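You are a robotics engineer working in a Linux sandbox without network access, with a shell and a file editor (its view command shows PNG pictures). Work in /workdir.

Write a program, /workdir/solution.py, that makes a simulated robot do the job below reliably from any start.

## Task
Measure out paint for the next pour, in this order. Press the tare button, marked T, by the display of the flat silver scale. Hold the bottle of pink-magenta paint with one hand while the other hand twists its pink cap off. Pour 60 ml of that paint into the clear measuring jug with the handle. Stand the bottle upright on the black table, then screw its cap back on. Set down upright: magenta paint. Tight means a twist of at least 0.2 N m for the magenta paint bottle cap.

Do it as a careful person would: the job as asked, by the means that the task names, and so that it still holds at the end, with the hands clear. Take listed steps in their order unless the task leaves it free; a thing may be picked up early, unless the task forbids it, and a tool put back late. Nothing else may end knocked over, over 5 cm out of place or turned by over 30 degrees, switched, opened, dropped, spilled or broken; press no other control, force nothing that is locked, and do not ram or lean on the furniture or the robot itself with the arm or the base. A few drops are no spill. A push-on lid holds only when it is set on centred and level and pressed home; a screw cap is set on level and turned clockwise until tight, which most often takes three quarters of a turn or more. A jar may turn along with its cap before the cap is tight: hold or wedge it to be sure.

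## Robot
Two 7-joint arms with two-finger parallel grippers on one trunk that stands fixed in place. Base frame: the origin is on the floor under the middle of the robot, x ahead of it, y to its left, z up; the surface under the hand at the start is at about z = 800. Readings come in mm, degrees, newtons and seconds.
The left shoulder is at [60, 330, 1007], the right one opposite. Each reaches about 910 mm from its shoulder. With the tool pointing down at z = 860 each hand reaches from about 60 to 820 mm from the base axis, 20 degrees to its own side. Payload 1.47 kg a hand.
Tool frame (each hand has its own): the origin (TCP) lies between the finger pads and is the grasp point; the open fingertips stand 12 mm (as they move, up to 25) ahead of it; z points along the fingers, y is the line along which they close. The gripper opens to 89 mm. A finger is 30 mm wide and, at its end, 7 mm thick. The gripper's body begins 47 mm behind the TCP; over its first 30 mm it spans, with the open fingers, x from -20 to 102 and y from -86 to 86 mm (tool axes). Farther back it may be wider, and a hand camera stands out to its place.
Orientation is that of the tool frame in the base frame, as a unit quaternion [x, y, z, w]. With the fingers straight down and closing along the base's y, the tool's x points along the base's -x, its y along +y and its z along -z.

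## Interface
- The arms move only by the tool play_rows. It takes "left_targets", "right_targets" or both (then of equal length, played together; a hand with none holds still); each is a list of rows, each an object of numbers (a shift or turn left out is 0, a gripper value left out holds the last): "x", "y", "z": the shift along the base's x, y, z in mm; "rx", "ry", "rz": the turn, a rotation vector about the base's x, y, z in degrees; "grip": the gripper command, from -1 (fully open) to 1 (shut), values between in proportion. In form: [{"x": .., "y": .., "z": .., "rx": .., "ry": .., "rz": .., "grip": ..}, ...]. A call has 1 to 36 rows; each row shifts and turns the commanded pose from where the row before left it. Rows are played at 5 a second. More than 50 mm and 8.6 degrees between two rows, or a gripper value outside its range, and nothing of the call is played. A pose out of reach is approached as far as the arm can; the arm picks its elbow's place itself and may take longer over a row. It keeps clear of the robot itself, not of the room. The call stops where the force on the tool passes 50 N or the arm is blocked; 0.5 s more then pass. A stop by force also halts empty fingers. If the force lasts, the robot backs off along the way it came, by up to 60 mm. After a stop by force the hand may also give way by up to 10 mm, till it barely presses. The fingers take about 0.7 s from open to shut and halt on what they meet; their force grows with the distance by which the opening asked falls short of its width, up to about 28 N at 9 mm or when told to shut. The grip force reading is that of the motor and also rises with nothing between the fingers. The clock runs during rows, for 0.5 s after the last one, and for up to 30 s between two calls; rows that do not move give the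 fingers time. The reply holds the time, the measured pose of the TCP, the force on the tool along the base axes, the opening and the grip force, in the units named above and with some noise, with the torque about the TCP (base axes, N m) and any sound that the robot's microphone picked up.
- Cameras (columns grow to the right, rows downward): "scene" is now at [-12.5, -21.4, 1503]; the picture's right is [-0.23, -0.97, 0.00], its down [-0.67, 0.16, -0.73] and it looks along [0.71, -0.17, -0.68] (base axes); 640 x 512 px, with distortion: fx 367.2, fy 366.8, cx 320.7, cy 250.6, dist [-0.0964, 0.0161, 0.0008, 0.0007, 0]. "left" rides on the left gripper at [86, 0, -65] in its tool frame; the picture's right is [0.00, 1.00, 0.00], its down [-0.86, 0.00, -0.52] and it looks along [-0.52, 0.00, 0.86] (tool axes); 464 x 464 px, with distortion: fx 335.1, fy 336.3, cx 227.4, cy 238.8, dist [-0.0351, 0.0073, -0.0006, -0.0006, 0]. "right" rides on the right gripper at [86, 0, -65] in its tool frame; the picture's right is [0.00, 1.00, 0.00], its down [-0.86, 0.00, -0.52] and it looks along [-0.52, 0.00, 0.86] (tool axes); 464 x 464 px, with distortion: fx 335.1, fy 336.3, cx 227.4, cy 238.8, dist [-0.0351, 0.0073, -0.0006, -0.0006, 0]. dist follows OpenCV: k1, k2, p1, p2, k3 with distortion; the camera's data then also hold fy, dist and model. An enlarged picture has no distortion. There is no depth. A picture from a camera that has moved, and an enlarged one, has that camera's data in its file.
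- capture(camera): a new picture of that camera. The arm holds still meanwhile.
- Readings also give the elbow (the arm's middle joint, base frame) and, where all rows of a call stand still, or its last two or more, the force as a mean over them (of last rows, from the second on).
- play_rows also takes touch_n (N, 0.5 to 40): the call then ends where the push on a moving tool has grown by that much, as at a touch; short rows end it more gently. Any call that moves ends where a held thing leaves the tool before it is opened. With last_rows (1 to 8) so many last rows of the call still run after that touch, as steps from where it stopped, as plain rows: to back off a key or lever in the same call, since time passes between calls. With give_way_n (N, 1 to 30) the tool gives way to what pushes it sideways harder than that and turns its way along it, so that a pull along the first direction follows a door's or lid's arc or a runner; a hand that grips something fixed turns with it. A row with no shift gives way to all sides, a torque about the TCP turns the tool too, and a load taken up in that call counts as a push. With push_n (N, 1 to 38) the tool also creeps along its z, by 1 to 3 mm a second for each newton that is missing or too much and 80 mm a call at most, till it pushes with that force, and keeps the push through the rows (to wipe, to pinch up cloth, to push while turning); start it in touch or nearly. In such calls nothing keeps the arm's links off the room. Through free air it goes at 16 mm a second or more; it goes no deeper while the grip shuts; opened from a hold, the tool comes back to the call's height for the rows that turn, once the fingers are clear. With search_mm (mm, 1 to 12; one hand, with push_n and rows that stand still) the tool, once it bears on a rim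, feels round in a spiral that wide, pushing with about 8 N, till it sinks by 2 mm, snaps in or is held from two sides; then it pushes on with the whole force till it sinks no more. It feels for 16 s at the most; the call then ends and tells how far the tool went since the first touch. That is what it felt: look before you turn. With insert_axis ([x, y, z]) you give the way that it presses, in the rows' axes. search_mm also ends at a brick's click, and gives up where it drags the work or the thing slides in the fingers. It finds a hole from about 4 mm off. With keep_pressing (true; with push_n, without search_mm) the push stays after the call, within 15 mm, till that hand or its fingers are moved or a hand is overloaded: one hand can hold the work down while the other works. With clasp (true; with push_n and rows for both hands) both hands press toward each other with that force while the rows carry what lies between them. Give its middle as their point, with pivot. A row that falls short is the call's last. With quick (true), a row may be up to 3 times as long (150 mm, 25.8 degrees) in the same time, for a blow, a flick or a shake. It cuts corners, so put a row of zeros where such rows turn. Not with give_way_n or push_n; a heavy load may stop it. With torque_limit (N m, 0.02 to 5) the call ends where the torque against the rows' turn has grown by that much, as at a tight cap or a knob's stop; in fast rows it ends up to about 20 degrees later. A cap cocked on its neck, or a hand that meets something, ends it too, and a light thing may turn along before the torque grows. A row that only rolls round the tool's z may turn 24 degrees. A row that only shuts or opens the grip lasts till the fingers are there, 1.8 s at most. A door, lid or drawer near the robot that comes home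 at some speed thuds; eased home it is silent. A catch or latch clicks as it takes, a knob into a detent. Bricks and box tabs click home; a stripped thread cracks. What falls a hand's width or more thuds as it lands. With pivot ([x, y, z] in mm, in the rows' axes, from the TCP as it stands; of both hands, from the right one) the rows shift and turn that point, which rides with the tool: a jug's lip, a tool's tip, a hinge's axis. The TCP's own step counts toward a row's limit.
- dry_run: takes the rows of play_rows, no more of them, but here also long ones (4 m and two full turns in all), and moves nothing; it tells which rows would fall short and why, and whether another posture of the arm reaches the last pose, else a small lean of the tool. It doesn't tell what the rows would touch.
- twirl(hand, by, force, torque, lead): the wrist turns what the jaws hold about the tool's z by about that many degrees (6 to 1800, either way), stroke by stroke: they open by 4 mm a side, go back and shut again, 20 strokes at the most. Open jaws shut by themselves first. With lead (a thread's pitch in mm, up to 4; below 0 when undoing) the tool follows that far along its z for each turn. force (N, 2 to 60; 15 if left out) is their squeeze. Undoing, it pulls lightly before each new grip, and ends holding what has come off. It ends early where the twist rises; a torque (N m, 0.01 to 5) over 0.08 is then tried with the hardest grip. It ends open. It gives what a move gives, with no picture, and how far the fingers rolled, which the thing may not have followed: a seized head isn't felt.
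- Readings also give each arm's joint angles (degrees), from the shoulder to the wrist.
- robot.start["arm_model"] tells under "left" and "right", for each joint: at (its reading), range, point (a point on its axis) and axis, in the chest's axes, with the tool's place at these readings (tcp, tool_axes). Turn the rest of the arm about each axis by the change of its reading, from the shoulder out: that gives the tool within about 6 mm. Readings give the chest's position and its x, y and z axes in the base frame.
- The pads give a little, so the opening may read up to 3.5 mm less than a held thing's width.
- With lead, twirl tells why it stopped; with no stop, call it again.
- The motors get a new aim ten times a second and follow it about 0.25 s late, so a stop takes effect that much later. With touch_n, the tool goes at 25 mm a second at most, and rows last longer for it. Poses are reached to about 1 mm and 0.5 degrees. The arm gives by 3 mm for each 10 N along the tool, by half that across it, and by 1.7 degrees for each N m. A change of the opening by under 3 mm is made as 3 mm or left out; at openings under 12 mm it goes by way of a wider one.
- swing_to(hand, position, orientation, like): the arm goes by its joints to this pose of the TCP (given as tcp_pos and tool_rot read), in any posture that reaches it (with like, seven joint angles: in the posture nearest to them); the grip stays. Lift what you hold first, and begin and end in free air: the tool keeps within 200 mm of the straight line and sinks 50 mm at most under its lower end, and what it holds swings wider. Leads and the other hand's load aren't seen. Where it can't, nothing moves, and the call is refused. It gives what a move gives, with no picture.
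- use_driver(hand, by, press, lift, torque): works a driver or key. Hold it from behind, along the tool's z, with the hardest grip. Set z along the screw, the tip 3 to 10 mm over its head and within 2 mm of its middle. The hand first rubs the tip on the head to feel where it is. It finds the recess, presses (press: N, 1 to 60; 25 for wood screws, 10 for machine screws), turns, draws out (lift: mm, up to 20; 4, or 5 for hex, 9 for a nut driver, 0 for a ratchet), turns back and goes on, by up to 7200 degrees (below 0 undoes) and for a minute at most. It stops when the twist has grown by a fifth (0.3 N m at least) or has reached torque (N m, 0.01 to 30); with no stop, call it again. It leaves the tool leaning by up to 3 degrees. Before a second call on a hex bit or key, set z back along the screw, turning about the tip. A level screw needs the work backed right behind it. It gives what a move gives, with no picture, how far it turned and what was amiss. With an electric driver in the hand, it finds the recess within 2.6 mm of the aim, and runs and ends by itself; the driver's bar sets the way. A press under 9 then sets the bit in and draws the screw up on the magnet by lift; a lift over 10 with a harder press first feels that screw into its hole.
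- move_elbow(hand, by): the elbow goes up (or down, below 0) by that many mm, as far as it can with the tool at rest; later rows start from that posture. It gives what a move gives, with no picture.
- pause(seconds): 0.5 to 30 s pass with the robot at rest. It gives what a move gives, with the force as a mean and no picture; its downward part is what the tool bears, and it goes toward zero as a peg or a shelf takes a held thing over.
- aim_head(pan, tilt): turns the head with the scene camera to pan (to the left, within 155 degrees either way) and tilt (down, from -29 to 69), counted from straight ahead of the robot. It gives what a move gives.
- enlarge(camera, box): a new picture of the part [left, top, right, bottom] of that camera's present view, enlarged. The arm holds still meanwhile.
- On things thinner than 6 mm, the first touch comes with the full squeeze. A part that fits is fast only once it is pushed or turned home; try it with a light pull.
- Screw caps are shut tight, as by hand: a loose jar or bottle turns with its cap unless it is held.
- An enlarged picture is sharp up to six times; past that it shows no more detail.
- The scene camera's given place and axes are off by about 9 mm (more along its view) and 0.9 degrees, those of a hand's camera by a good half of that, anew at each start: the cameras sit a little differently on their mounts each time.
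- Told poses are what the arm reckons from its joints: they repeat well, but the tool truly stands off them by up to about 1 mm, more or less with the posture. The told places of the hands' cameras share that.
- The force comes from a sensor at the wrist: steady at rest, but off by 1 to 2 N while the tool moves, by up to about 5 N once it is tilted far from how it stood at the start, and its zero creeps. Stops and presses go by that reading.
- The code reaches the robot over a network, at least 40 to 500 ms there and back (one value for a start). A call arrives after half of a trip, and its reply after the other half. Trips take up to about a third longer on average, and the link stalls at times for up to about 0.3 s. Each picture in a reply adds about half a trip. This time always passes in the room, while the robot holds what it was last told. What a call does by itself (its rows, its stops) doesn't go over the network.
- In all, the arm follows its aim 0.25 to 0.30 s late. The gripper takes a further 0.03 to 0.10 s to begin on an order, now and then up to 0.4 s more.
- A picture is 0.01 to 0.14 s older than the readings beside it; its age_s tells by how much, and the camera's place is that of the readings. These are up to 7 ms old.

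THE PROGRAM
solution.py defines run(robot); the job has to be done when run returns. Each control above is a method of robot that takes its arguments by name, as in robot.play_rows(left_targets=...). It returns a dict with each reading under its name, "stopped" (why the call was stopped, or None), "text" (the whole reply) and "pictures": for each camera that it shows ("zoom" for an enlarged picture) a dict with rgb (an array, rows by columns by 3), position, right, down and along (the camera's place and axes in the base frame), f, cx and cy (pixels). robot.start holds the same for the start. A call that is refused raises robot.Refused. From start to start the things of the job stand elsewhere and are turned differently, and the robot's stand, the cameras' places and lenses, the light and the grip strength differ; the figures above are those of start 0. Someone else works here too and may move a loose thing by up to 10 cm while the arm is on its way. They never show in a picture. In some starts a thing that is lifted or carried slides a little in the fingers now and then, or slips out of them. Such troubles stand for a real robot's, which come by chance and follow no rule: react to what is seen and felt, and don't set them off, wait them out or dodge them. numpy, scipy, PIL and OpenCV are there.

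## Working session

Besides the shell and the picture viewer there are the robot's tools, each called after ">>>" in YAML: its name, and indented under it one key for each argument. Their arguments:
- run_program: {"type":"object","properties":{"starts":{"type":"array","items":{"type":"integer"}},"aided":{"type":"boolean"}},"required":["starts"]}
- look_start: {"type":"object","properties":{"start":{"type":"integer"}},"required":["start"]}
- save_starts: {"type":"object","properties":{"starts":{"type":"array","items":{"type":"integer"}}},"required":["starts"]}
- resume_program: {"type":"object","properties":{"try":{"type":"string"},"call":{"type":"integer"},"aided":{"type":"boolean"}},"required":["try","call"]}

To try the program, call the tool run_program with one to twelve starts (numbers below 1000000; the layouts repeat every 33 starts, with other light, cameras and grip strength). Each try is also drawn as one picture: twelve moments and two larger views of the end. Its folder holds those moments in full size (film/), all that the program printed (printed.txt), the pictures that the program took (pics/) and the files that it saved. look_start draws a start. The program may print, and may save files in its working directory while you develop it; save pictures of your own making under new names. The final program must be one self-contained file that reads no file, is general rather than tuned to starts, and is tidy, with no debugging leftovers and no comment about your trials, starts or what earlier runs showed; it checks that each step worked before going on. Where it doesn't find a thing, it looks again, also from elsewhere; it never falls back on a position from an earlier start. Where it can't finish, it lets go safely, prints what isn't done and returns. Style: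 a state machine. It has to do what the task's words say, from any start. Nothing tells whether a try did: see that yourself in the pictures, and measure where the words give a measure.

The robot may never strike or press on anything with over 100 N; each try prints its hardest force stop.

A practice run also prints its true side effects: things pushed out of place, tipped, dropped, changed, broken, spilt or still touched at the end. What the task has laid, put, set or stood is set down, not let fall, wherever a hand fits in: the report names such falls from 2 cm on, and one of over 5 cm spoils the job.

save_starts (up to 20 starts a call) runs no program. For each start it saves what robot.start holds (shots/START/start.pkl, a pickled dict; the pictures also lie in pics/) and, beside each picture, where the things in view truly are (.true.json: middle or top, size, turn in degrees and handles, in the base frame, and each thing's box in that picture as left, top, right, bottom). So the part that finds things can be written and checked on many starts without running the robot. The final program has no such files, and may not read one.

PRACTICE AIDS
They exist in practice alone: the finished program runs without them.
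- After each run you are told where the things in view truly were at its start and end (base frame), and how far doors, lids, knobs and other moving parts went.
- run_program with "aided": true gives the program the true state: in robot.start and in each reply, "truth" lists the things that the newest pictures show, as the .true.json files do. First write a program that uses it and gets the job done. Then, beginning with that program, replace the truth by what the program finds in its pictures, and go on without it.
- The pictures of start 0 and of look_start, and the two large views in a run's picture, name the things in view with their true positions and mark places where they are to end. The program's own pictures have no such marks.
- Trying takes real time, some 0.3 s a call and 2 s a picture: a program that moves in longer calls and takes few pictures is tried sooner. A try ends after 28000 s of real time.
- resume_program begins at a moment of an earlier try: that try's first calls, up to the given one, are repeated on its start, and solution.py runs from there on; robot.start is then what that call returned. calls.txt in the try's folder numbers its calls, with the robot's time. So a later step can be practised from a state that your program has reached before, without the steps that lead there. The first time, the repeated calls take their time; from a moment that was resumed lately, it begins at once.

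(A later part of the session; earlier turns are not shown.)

View /workdir/dev/m.jpg

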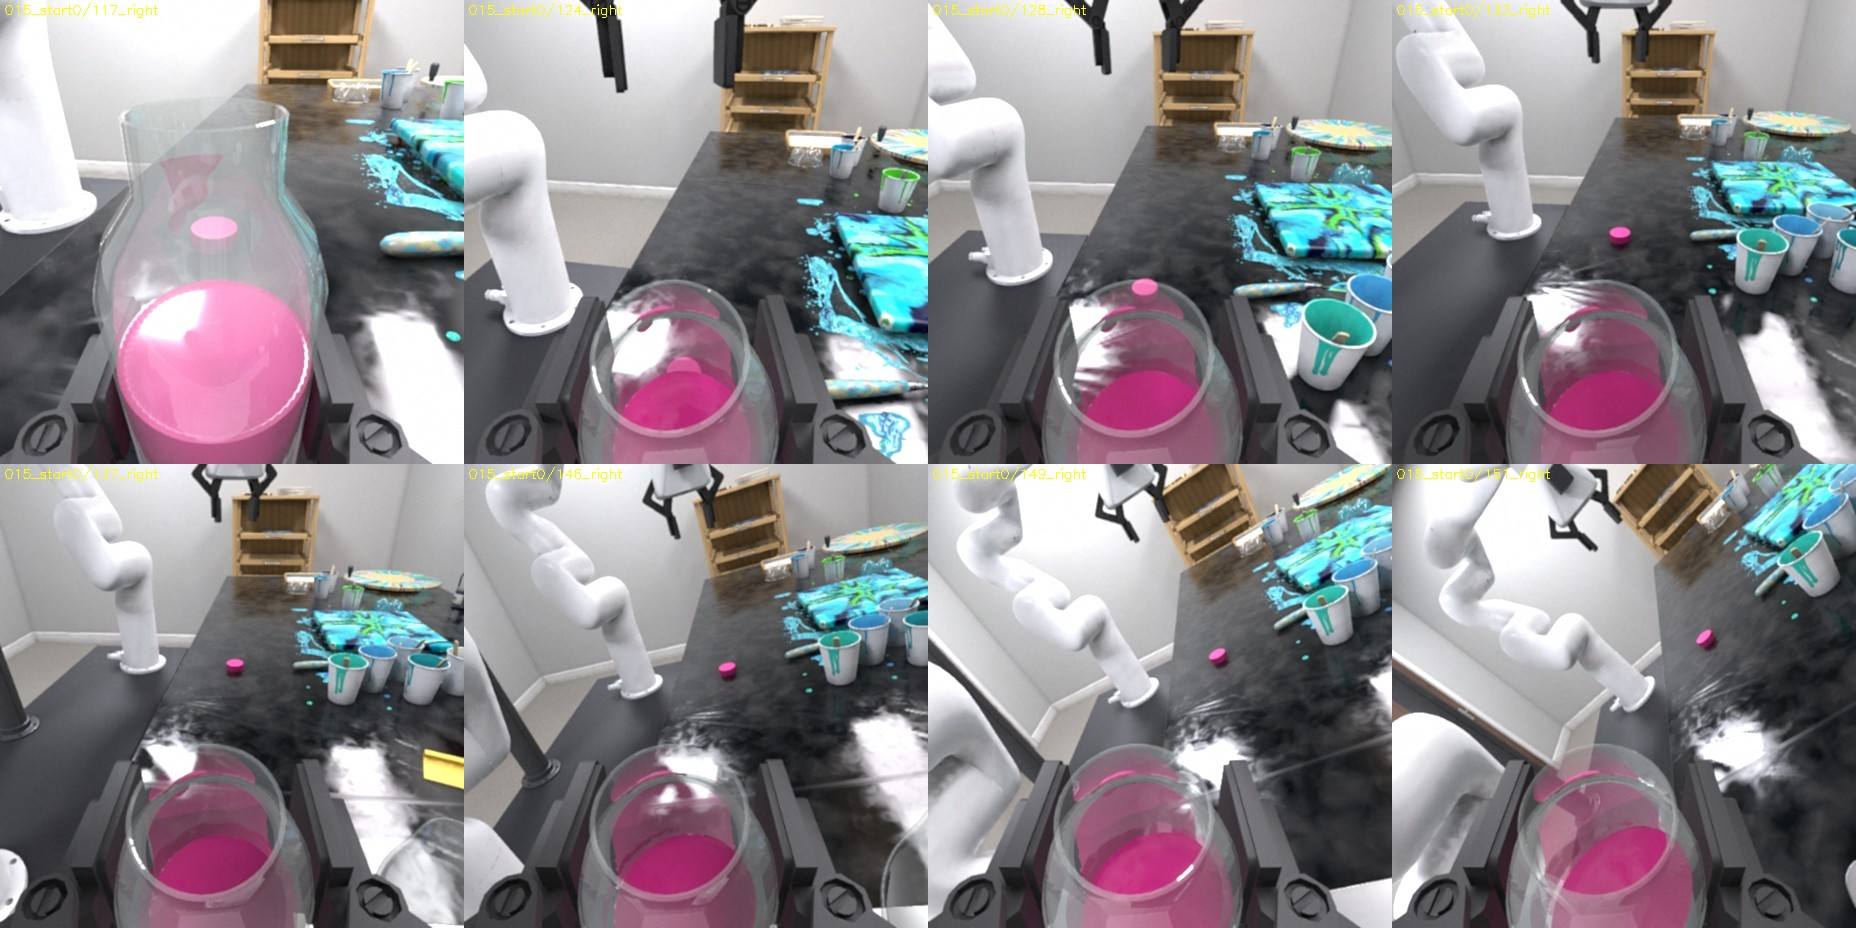

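```bash
cd /workdir; ls; ls dev runs; wc -l src/*; cat src/a_head.py; cat dev/build.sh; cat dev/wrap.py; cat dev/lg.sh
```

```text
dev
pics
runs
shots
solution.py
src
start0
dev:
build.sh
clean.py
e1.py
e2.py
e3.py
e4.py
e5.py
e6.py
e7.py
e8.py
e9.py
grid.py
k2.py
kin.py
lg.sh
lib.py
m.jpg
m2.jpg
mont.py
sheet0.jpg
sheet1.jpg
sheet2.jpg
summ.py
t1.py
t2.py
t3.py
t4.py
t5.py
tv.py
util.py
wrap.py
x1.py

runs:
003_start0
004_start0
005_start0
006_start0
007_start0
008_start0
009_start0
010_start1
010_start10
010_start11
010_start14
010_start2
010_start22
010_start26
010_start29
010_start3
010_start32
010_start6
010_start8
011_start0
012_start0
013_start0
014_start0
015_start0
   96 src/a_head.py
  226 src/b_vision.py
  143 src/c_motion.py
  468 src/d_job.py
  933 total
"""Tare the scale, uncap the magenta paint, pour 60 ml into the jug, stand the bottle and recap it.

The right hand presses the button, holds the bottle and pours; the left hand works the cap.
The amount is read off the scale's display. Lengths are in mm and angles in degrees.
"""
import cv2
import numpy as np
from scipy.optimize import least_squares
from scipy.spatial.transform import Rotation

# The job. A millilitre of the paint weighs a gram.
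TARGET_G = 60
TIGHT_NM = 0.4

# Sizes of the things; heights count from the floor.
TABLE_Z = 800.0
PLATE_Z = TABLE_Z + 18
BUTTON_Z = PLATE_Z + 3
BUTTON_R = 9.0
DISPLAY_FROM_BUTTON = 55.0
JUG_FOOT_R, JUG_RIM_R, JUG_RIM_Z = 47.5, 58.5, PLATE_Z + 145
BOTTLE_D, BOTTLE_H = 52.0, 135.0
NECK_D = 30.0
CAP_R, CAP_H = 19.0, 15.0
CAP_TOP_Z = TABLE_Z + 138
PAINT_Z = TABLE_Z + 55
THREAD_PITCH = 3.0

# How the hands work.
FREE_Z = TABLE_Z + 320          # a hand at this height clears all that stands near
TOP_GRIP = 11.0                 # the TCP's height over the top of a thing taken from above
BODY_GRIP_Z = TABLE_Z + 58
SIDE_YAW, POUR_YAW = 100.0, 95.0
SIDE_POSTURE = [19, 0, 0, 140, 95, 85, -140]
PARKED = {"left": ((330, 300, 1200), 30, [30, -34, -13, 107, -8, 106, -133]),
          "right": ((300, -520, 1130), -20, [60, -65, -39, 119, -39, 115, -135])}
HEAD_AIMS = ((-25, 50), (5, 52), (-50, 48), (30, 52))

# Pouring.
LIP = np.array([BOTTLE_H - 58, NECK_D / 2, 2])      # in the right tool's frame
POUR_Z = JUG_RIM_Z + 77         # keeps the lower finger's knuckle above the rim
MOST_TILT = 115.0
FLOW_SURPLUS_G = 4.0            # the display reads this much high while paint runs
STOP_LAG_S = 1.2                # paint keeps coming this long after the picture that ends the pour

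# The characters of the display, side by side.
GLYPH_NAMES = "0123456789g"
GLYPH_ART = """
..+###+.. ..+###... ..+####.. ..+####.. ....+##+. .#######. ..+###+.. ######### ..#####.. ..+###+.. ..###+.##
.#######. .+####... .#######. .#######. ....###+. .#######. .+######. ######### .#######. .#######. .########
.##+.+##. ######... +##+.+##+ +##+.+##+ ...+###+. +##...... .###.+##+ ......### +##...##+ +##+.+##. +##...###
+##...##+ #+.###... ###...### +#+...##+ ...####+. +##...... +##...... ......##. ###...##+ ###...##+ ###...+##
###...### ...###... ......### ......##+ ..+#+##+. +##...... ###...... .....##+. +##...##+ ##+...### ##+...+##
##+...+## ...###... .....+##+ .....+##. ..##.##+. +######+. ##++###.. ....+##.. .##++###. ###...### ##+...+##
##+...+## ...###... .....###. ...####.. .+#..##+. +#######. ########. ....##+.. ..#####.. ###...### ###...+##
##+...+## ...###... ...+###.. ...####+. .##..##+. +#+...### ###+..### ...+##... .###+###. .######## ###...###
##+...+## ...###... ..+###... ......##+ ##...##+. ......### ###...+## ...###... ###...### ..###++## .########
###...### ...###... ..###.... ......+## ######### ......+## ###...+## ...##+... ##+...### ......### .+###++##
+##...##+ ...###... .###..... ##+...+## ######### ##+...### +##...+## ..+##.... ##+...### .++...##+ ......+##
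.##+.+##. ...###... ###+..... ###+.+### .....##+. ###..+##+ .##+.+##+ ..###.... ###...### +##+.###. +##...###
.######+. ######### ######### .#######. .....##+. .#######. .+######. ..###.... .#######. .######+. .#######.
..+###+.. ######### ######### ..#####.. .....##+. ..####+.. ..+###+.. ..##+.... ..####+.. ..####+.. ..#####..
"""
GLYPHS = np.array([[[".+#".index(c) / 2 for c in cell] for cell in line.split()]
                   for line in GLYPH_ART.split("\n") if line]).transpose(1, 0, 2)


# ---------------------------------------------------------------- geometry

def heading(yaw):
    """The level unit vector that points yaw degrees to the left of straight ahead."""
    return np.array([np.cos(np.radians(yaw)), np.sin(np.radians(yaw)), 0.0])


def turn(axis, degrees):
    return Rotation.from_euler(axis, degrees, degrees=True).as_matrix()


def from_above(yaw=0.0, lean=0.0):
    """Tool axes with the fingers down; at yaw 0 the hand's camera is on the robot's side."""
    return turn("z", yaw) @ turn("y", -lean) @ np.diag([-1.0, 1.0, -1.0])


def from_side(yaw, tilt=0.0):
    """Tool axes with the fingers level and the camera on top, rolled by tilt to pour."""
    up, along = np.array([0.0, 0.0, 1.0]), heading(yaw)
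    return np.column_stack([up, np.cross(along, up), along]) @ turn("z", tilt)


def at_height(point, z):
    return np.array([point[0], point[1], z], float)


def level_distance(a, b):
    return float(np.hypot(a[0] - b[0], a[1] - b[1]))

#!/bin/bash
cd /workdir; cat src/a_head.py src/b_vision.py src/c_motion.py src/d_job.py > dev/clean.py
if [ "$1" = clean ]; then cp dev/clean.py solution.py; else cat dev/clean.py dev/wrap.py $2 > solution.py; fi
python3 -c "import ast;ast.parse(open('solution.py').read())" && wc -l solution.py


# ---- development wrapper: logs every call, with a hard call budget
import sys as _sys
np.set_printoptions(precision=1, suppress=True, linewidth=200)
_LOG = open("log.txt", "w", buffering=1)
def _log(*a): print(*a, file=_LOG)
class _Budget(BaseException): pass
_call = Link.call
_count = [0]
def _logged(self, name, **k):
    _count[0] += 1
    if _count[0] > 900: raise _Budget()
    r = _call(self, name, **k)
    who = [f.f_code.co_name for f in (_sys._getframe(i) for i in range(1, 6))]
    who = ">".join(w for w in who[::-1] if w not in ("run", "play", "_state", "_fn"))
    hand = k.get("hand") or ("left" if "left_targets" in k else "right" if "right_targets" in k else None)
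    line = f"{_count[0]} t={self.readings['t']} {who} {name}"
    if hand:
        line += f" {hand[0].upper()} p={r[hand+'_tcp_pos']} w={r[hand+'_gripper_width']} F={r[hand+'_ft_force']} q={[round(v) for v in r[hand+'_joint angles']]} el={[round(v) for v in r[hand+'_elbow']]}"
    if r.get("stopped"): line += " STOP " + r["stopped"][:110]
    for l in r["text"].split("\n"):
        if l.startswith(("heard", "fingers rolled")) or "short" in l: line += " | " + l[:150]
    for t in r.get("truth", []):
        if "magenta" in t["name"]: line += f" [{t['name'][-3:]} {t['centre']} tilt {t.get('tilt')}]"
    _log(line)
    return r
Link.call = _logged
def _trace(name):
    f = globals()[name]
    def _fn(*a, **k):
        v = f(*a, **k); _log("     ", name, "->", v); return v
    globals()[name] = _fn
for _n in ("read_display", "find_jug", "find_button", "find_pink_disc", "cap_lower_edge"): _trace(_n)
_loc = Hand.locate
def _fn(self, *a, **k):
    v = _loc(self, *a, **k); _log("   LOCATE ->", v); return v
Hand.locate = _fn
_print = print
def print(*a, **k):
    _print(*a, **k)
    if "file" not in k: _print("PRINT", *a, file=_LOG)
_run = run
def run(robot):
    try: _run(robot)
    except _Budget: print("BUDGET EXCEEDED")
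#!/bin/bash
# lg.sh RUN from to : compact log
sed -n "$2,$3p" /workdir/runs/$1/log.txt | sed -E 's/ el=\[[^]]*\]//; s/, /,/g; s/play_rows //; s/stopped in row/row/; s/the force on the tool changed by as much as was asked.*/touch/' | cut -c1-${4:-190}
```

```bash
cd /workdir; cat src/b_vision.py
```

```text
# ---------------------------------------------------------------- vision

class View:
    """A picture together with the camera that took it."""

    def __init__(self, picture):
        self.rgb = np.asarray(picture["rgb"])[..., :3].astype(np.float32)
        self.origin = np.array(picture["position"], float)
        self.axes = np.array([picture["right"], picture["down"], picture["along"]], float)
        self.focal = np.array([picture["f"], picture.get("fy", picture["f"])], float)
        self.middle = np.array([picture["cx"], picture["cy"]], float)
        self.dist = picture.get("dist")
        self.size = np.array(self.rgb.shape[1::-1], float)

    def pixel(self, points):
        local = (np.asarray(points, float) - self.origin) @ self.axes.T
        depth = np.maximum(local[..., 2], 1e-3)
        x, y = np.clip(local[..., 0] / depth, -2, 2), np.clip(local[..., 1] / depth, -2, 2)
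        if self.dist is not None:
            k1, k2, p1, p2, k3 = self.dist
            r2 = x * x + y * y
            gain = 1 + r2 * (k1 + r2 * (k2 + r2 * k3))
            x, y = (x * gain + 2 * p1 * x * y + p2 * (r2 + 2 * x * x),
                    y * gain + p1 * (r2 + 2 * y * y) + 2 * p2 * x * y)
        return np.stack([x, y], -1) * self.focal + self.middle

    def sample(self, image, points):
        """The values of a picture-sized image at a two-way grid of points in the room."""
        uv = self.pixel(points).astype(np.float32)
        return cv2.remap(image, uv[..., 0], uv[..., 1], cv2.INTER_LINEAR)

    def box_round(self, point, reach):
        """The box to enlarge so that it shows reach mm to every side of the point."""
        depth = (np.asarray(point) - self.origin) @ self.axes[2]
        half = np.minimum(reach * self.focal[0] / depth * self.size / self.size[1], self.size / 2)
        centre = np.clip(self.pixel(point), half, self.size - half)
        return [float(v) for v in np.r_[centre - half, centre + half]]


class Plan:
    """A picture redrawn as seen from straight above a level plane; up in it is along yaw."""

    def __init__(self, view, centre, width, depth, scale, yaw=0.0):
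        self.centre, self.scale = np.array(centre, float), scale
        self.steps = -np.array([heading(yaw + 90), heading(yaw)]) / scale
        columns, rows = int(width * scale), int(depth * scale)
        self.middle = np.array([columns - 1, rows - 1]) / 2
        grid = np.stack(np.meshgrid(np.arange(columns), np.arange(rows)), -1)
        self.rgb = view.sample(view.rgb, self.point(grid))
        self.grey = self.rgb.mean(2)

    def point(self, pixel):
        return self.centre + (np.asarray(pixel, float) - self.middle) @ self.steps


def peaks(score, count, apart):
    """The highest places of a score image as (score, column, row), best first."""
    score, found = score.astype(np.float32), []
    for _ in range(count):
        _, best, _, place = cv2.minMaxLoc(score)
        found.append((best, *place))
        cv2.circle(score, place, int(apart), -1e9, -1)
    return found


def likeness(plan, pattern, anchor, mask=None):
    """For each pixel of the plan, how well the pattern fits with its anchor (column, row) there."""
    score = cv2.matchTemplate(plan.grey, pattern.astype(np.float32), cv2.TM_CCOEFF_NORMED, mask=mask)
    margins = [(anchor[1], pattern.shape[0] - 1 - anchor[1]), (anchor[0], pattern.shape[1] - 1 - anchor[0])]
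    return np.pad(np.where(abs(score) <= 1, score, 0), margins)


def scale_candidates(view):
    """Places (button, yaw) that look like the scale on the dark table, best first."""
    sketch = np.full((250, 190), 0.1, np.float32)
    sketch[10:230, 20:180] = 0.6
    sketch[194:218, 70:130] = 0.9
    sketch[199:213, 80:120] = 0.55
    cv2.circle(sketch, (155, 206), int(BUTTON_R), 0.25, -1)
    sketch = cv2.GaussianBlur(cv2.resize(sketch, None, fx=0.5, fy=0.5, interpolation=cv2.INTER_AREA), (0, 0), 1)
    found = []
    for yaw in range(-30, 31, 5):
        plan = Plan(view, (500, -200, PLATE_Z), 1300, 900, 0.5, yaw)
        whole = cv2.dilate(likeness(plan, sketch, (77, 103)), np.ones((7, 7), np.uint8))
        front = likeness(plan, sketch[93:112, 24:86], (53, 10))
        found += [(score, plan.point((u, v)), yaw) for score, u, v in peaks(whole + front, 3, 40)]
    distinct = []
    for score, button, yaw in sorted(found, key=lambda item: -item[0]):
        if all(level_distance(button, other) > 40 for other, _ in distinct):
            distinct.append((button, yaw))
    return distinct[:3]


def find_button(view, guess, reach):
    """The middle of the dark round button on the bright plate, or None."""
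    px, half = 3, 14
    plan = Plan(view, at_height(guess, BUTTON_Z - 0.5), 2 * (reach + half), 2 * (reach + half), px)
    radius = np.hypot(*np.mgrid[-half * px:half * px + 1, -half * px:half * px + 1]) / px
    without_letter = ((radius > 6) & (radius < half)).astype(np.float32)
    score = likeness(plan, radius > BUTTON_R + 0.5, (half * px, half * px), without_letter)
    best, u, v = peaks(score, 1, 1)[0]
    return at_height(plan.point((u, v)), BUTTON_Z) if best > 0.65 else None


def read_display(view, button, yaw):
    """The grams on the display to the left of the button, or None unless all of it is legible."""
    px = 5
    centre = at_height(button, PLATE_Z) + DISPLAY_FROM_BUTTON * heading(yaw + 90)
    plan = Plan(view, centre, 72, 34, px, yaw)
    grey = cv2.GaussianBlur(plan.grey, (0, 0), 1)
    dark, light = np.percentile(grey[8 * px:26 * px, 12 * px:60 * px], [3, 80])
    if light - dark < 25:
        return None
    ink = (grey < dark + 0.42 * (light - dark)).astype(np.uint8)
    _, labels, stats, _ = cv2.connectedComponentsWithStats(ink, connectivity=4)
    text, edges = "", []
    for label in 1 + np.argsort(stats[1:, 0]):
        left, top, width, height, area = stats[label]
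        inside = left > 0 and top > 0 and left + width < ink.shape[1] and top + height < ink.shape[0]
        if not inside or area < 6 * px * px:
            continue
        edges += [left, left + width]
        if height < 5 * px and not text:
            text = "-"
            continue
        if not 11 * px < height < 20 * px:
            return None
        shape = (labels[top:top + height, left:left + width] == label).astype(np.float32)
        for part in np.array_split(shape, max(1, round(width / height / 0.74)), axis=1):
            cell = cv2.resize(part, (9, 14), interpolation=cv2.INTER_AREA)
            likeness = [np.corrcoef(cell.ravel(), glyph.ravel())[0, 1] for glyph in GLYPHS]
            if not max(likeness) > 0.7:
                return None
            text += GLYPH_NAMES[int(np.argmax(likeness))]
    if not (text.endswith("g") and text[:-1].lstrip("-").isdigit()):
        return None
    centred = abs((min(edges) + max(edges)) / 2 - plan.middle[0]) < 3.5 * px
    return int(text[:-1]) if centred else None


def find_jug(view, guess, reach):
    """The middle of the clear jug's rim, from the outline of its rim, foot and sides, or None."""
    grey = cv2.GaussianBlur(view.rgb.mean(2), (0, 0), 1.0)
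    slopes = [cv2.Sobel(grey, cv2.CV_32F, *order) / 8 for order in ((1, 0), (0, 1))]
    guess, top = at_height(guess, PLATE_Z + 1), np.array([0, 0, JUG_RIM_Z - PLATE_Z - 1])
    towards = np.degrees(np.arctan2(*(view.origin - guess)[1::-1]))
    outline = [np.array([JUG_RIM_R * heading(a) + top for a in np.linspace(0, 360, 91)]),
               np.array([JUG_FOOT_R * heading(a) for a in np.linspace(0, 360, 46)])]
    for side in (heading(towards - 85), heading(towards + 85)):
        outline.append(np.linspace(JUG_FOOT_R * side, JUG_RIM_R * side + top, 21))
    points = np.vstack([line[:-1] for line in outline])
    along = np.vstack([np.diff(view.pixel(guess + line), axis=0) for line in outline])
    along /= np.linalg.norm(along, axis=1, keepdims=True)
    steps = np.arange(-reach, reach + 1, 2.0)
    feet = guess + np.stack(np.meshgrid(steps, steps, [0.0]), -1).reshape(-1, 1, 3)
    scores = []
    for size in (0.94, 0.96, 0.98, 1.0, 1.02, 1.04, 1.06):
        du, dv = np.moveaxis(view.sample(np.dstack(slopes), feet + size * points), -1, 0)
        across = abs(du * along[:, 1] - dv * along[:, 0])
        lengthwise = abs(du * along[:, 0] + dv * along[:, 1])
        scores.append(np.clip(across - 2 * lengthwise, 0, 2).mean(1))
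    score = np.max(scores, axis=0)
    best = int(np.argmax(score))
    elsewhere = np.linalg.norm(feet[:, 0] - feet[best], axis=1) > 20
    return at_height(feet[best, 0], JUG_RIM_Z) if score[best] > 1.15 * score[elsewhere].max() else None


def pinkness(rgb):
    """About 0.6 on the cap, 0.3 on the paint and 0 on all that is not magenta."""
    red, green, blue = rgb[..., 0], rgb[..., 1], rgb[..., 2]
    chroma = np.minimum.reduce([red - green, 2.5 * (blue - green), 3 * (red - blue) + 130])
    return np.clip(chroma / np.maximum(red, 110), 0, 1)


def find_pink_disc(view, centre, reach, radius=CAP_R, slack=0.1):
    """The middle of the pink disc of about this radius at the height of centre, or None.

    What is under a disc shows on the camera's side of it, so only the far rim is fitted.
    """
    plan = Plan(view, centre, 2 * (reach + radius), 2 * (reach + radius), 1)
    pink = pinkness(view.rgb)
    covered = cv2.blur((pinkness(plan.rgb) > 0.15).astype(np.float32), (25, 25))
    count, labels = cv2.connectedComponents((covered > 0.7).astype(np.uint8))
    radii = np.arange(0.5 * radius, 1.5 * radius, 0.2)
    best, best_fit = None, 0.65
    for label in range(1, count):
        inner = plan.point(np.argwhere(labels == label)[:, ::-1])
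        away = np.degrees(np.arctan2(*(inner.mean(0) - view.origin)[1::-1]))
        depth = inner @ heading(away)
        middle = inner[depth > depth.max() - 8].mean(0) - (radius - 12) * heading(away)
        spokes = np.array([heading(away + a) for a in np.linspace(-85, 85, 35)])
        for _ in range(3):
            profile = view.sample(pink, middle + spokes[:, None] * radii[:, None])
            fall = -np.gradient(cv2.GaussianBlur(profile, (15, 1), 3), axis=1)
            rim = (middle + spokes * radii[fall.argmax(1), None])[:, :2]
            circle = least_squares(lambda c: np.linalg.norm(rim - c[:2], axis=1) - c[2],
                                   [*middle[:2], radius], loss="cauchy", f_scale=0.5,
                                   bounds=([-np.inf, -np.inf, radius * (1 - slack)],
                                           [np.inf, np.inf, radius * (1 + slack)]))
            middle = at_height(circle.x, centre[2])
        grain = np.linalg.norm(middle - view.origin) / view.focal[0]
        fit = np.mean(abs(circle.fun) < 0.7 + 0.6 * grain)
        if fit > best_fit:
            best, best_fit = middle, fit
    return best


def find_paint(view, centre, reach):
    """The middle of the paint's surface in the open bottle; its height is known only roughly."""
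    return find_pink_disc(view, centre, reach, BOTTLE_D / 2 - 1, slack=0.2)


def near(find, view, place, within):
    """Whether find sees its thing within so many mm of the place."""
    point = find(view, place, 60)
    return point is not None and level_distance(point, place) < within


def cap_lower_edge(view):
    """For the hand that holds the bottle: the picture rows where the cap ends, from left to right."""
    columns = (view.middle[0] + np.linspace(-0.16, 0.16, 9) * view.focal[0]).astype(int)
    top = pinkness(cv2.GaussianBlur(view.rgb, (0, 0), 1.5))[:int(view.middle[1]), columns] > 0.3
    ends = top[:-1] & ~top[1:] & (np.cumsum(top, axis=0)[:-1] > 50)
    return np.where(ends.any(0), ends.argmax(0), np.nan)
```

```bash
cd /workdir; cat src/c_motion.py
```

```text
# ---------------------------------------------------------------- the robot

class Setback(Exception):
    """A step did not work; the job goes on from the given state, or ends if there is none."""

    def __init__(self, reason, state=None):
        super().__init__(reason)
        self.state = state


class Link:
    """Passes calls to the robot and keeps its latest readings."""

    def __init__(self, robot):
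        self.robot = robot
        self.readings = dict(robot.start)

    def call(self, name, **arguments):
        reply = getattr(self.robot, name)(**arguments)
        self.readings.update(reply)
        return reply

    def look(self, camera):
        return View(self.call("capture", camera=camera)["pictures"][camera])

    def enlarge(self, camera, box):
        return View(self.call("enlarge", camera=camera, box=box)["pictures"]["zoom"])


class Hand:
    """One arm with its gripper and camera."""

    def __init__(self, link, name):
        self.link, self.name = link, name

    def reading(self, what):
        return self.link.readings[f"{self.name}_{what}"]

    @property
    def position(self):
        return np.array(self.reading("tcp_pos"), float)

    @property
    def axes(self):
        return Rotation.from_quat(self.reading("tool_rot")).as_matrix()

    def look(self):
        return self.link.look(self.name)

    def holds(self, width):
        return self.reading("grasp_force") > 5 and -4.5 < self.reading("gripper_width") - width < 4

    def play(self, rows, **options):
        """Plays the rows; gives the reason if they were stopped, else None."""
        for first in range(0, len(rows), 36):
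            reply = self.link.call("play_rows", **{f"{self.name}_targets": rows[first:first + 36]}, **options)
            if reply["stopped"]:
                return reply["stopped"]
        return None

    def move(self, position, axes=None, step=40.0, turn_step=8.0, **options):
        """Goes straight to the pose, by at most step mm and turn_step degrees a row."""
        shift, spin = np.asarray(position, float) - self.position, np.zeros(3)
        if axes is not None:
            spin = Rotation.from_matrix(axes @ self.axes.T).as_rotvec(degrees=True)
        count = int(np.ceil(max(np.linalg.norm(shift) / step, np.linalg.norm(spin) / turn_step, 1)))
        row = dict(zip(("x", "y", "z", "rx", "ry", "rz"), (np.r_[shift, spin] / count).tolist()))
        return self.play([row] * count, **options)

    def move_exactly(self, position, axes=None):
        for _ in range(4):
            self.move(position, axes, step=20)
            if np.linalg.norm(self.position - position) < 0.5:
                break

    def go_to_height(self, z, step=30.0):
        return self.move(at_height(self.position, z), step=step)

    def feel_towards(self, position, force):
        """Goes slowly towards the position; tells whether something stopped it on the way."""
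        return self.move(position, step=3, touch_n=force) is not None

    def face(self, yaw):
        """With the fingers down, rolls to this yaw the way round that leaves the wrist most play."""
        now = np.degrees(np.arctan2(-self.axes[1, 0], -self.axes[0, 0]))
        wrist, sense = self.reading("joint angles")[6], 1 if self.name == "left" else -1
        roll = min(((yaw - now) % 360, (yaw - now) % 360 - 360), key=lambda r: abs(wrist + sense * r))
        if abs(roll) > 0.5:
            count = int(np.ceil(abs(roll) / 15))
            self.play([dict(zip(("rx", "ry", "rz"), (-self.axes[:, 2] * roll / count).tolist()))] * count)

    def open(self, width=89.0):
        self.play([{"grip": 1 - 2 * width / 89}])

    def shut(self):
        self.play([{"grip": 1.0}])

    def swing(self, position, axes, posture):
        """Goes through free air to the pose, in the posture nearest to the given joint angles."""
        try:
            self.link.call("swing_to", hand=self.name, position=[float(v) for v in position],
                           orientation=Rotation.from_matrix(axes).as_quat().tolist(), like=posture)
        except self.link.robot.Refused:
            self.move(position, axes)
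        if np.linalg.norm(self.position - position) > 20:
            raise Setback(f"the {self.name} arm can't reach its place")

    def twirl(self, by, torque):
        """Turns the cap along its thread; gives the reason for stopping and the degrees rolled."""
        reply = self.link.call("twirl", hand=self.name, by=by, lead=float(np.copysign(THREAD_PITCH, by)),
                               force=40, torque=torque)
        return reply["stopped"] or "", abs(float(reply.get("fingers rolled", 0)))

    def locate(self, find, guess, yaws, height=72.0):
        """The place of a thing, from pictures taken above it at several yaws, or None.

        The camera's mounting error turns with the hand and the thing does not, which tells them apart.
        """
        guess = np.array(guess, float)
        for _ in range(4):
            self.move(guess + (0, 0, height))
            terms, seen = [], []
            for yaw in yaws:
                self.face(yaw)
                point = find(self.look(), guess, 110)
                if point is None:
                    continue
                if level_distance(point, guess) > 30:
                    guess, seen = point, None
                    break
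                terms.append(np.hstack([np.eye(2), self.axes[:2, :2]]))
                seen.append(point[:2])
            if seen is None:
                continue
            if len(seen) < 2:
                return None
            terms, seen = np.vstack(terms), np.hstack(seen)
            solution = np.linalg.lstsq(terms, seen, rcond=None)[0]
            if abs(terms @ solution - seen).max() < 1.5 and np.hypot(*solution[2:]) < 28:
                return at_height(solution, guess[2])
        return None
```

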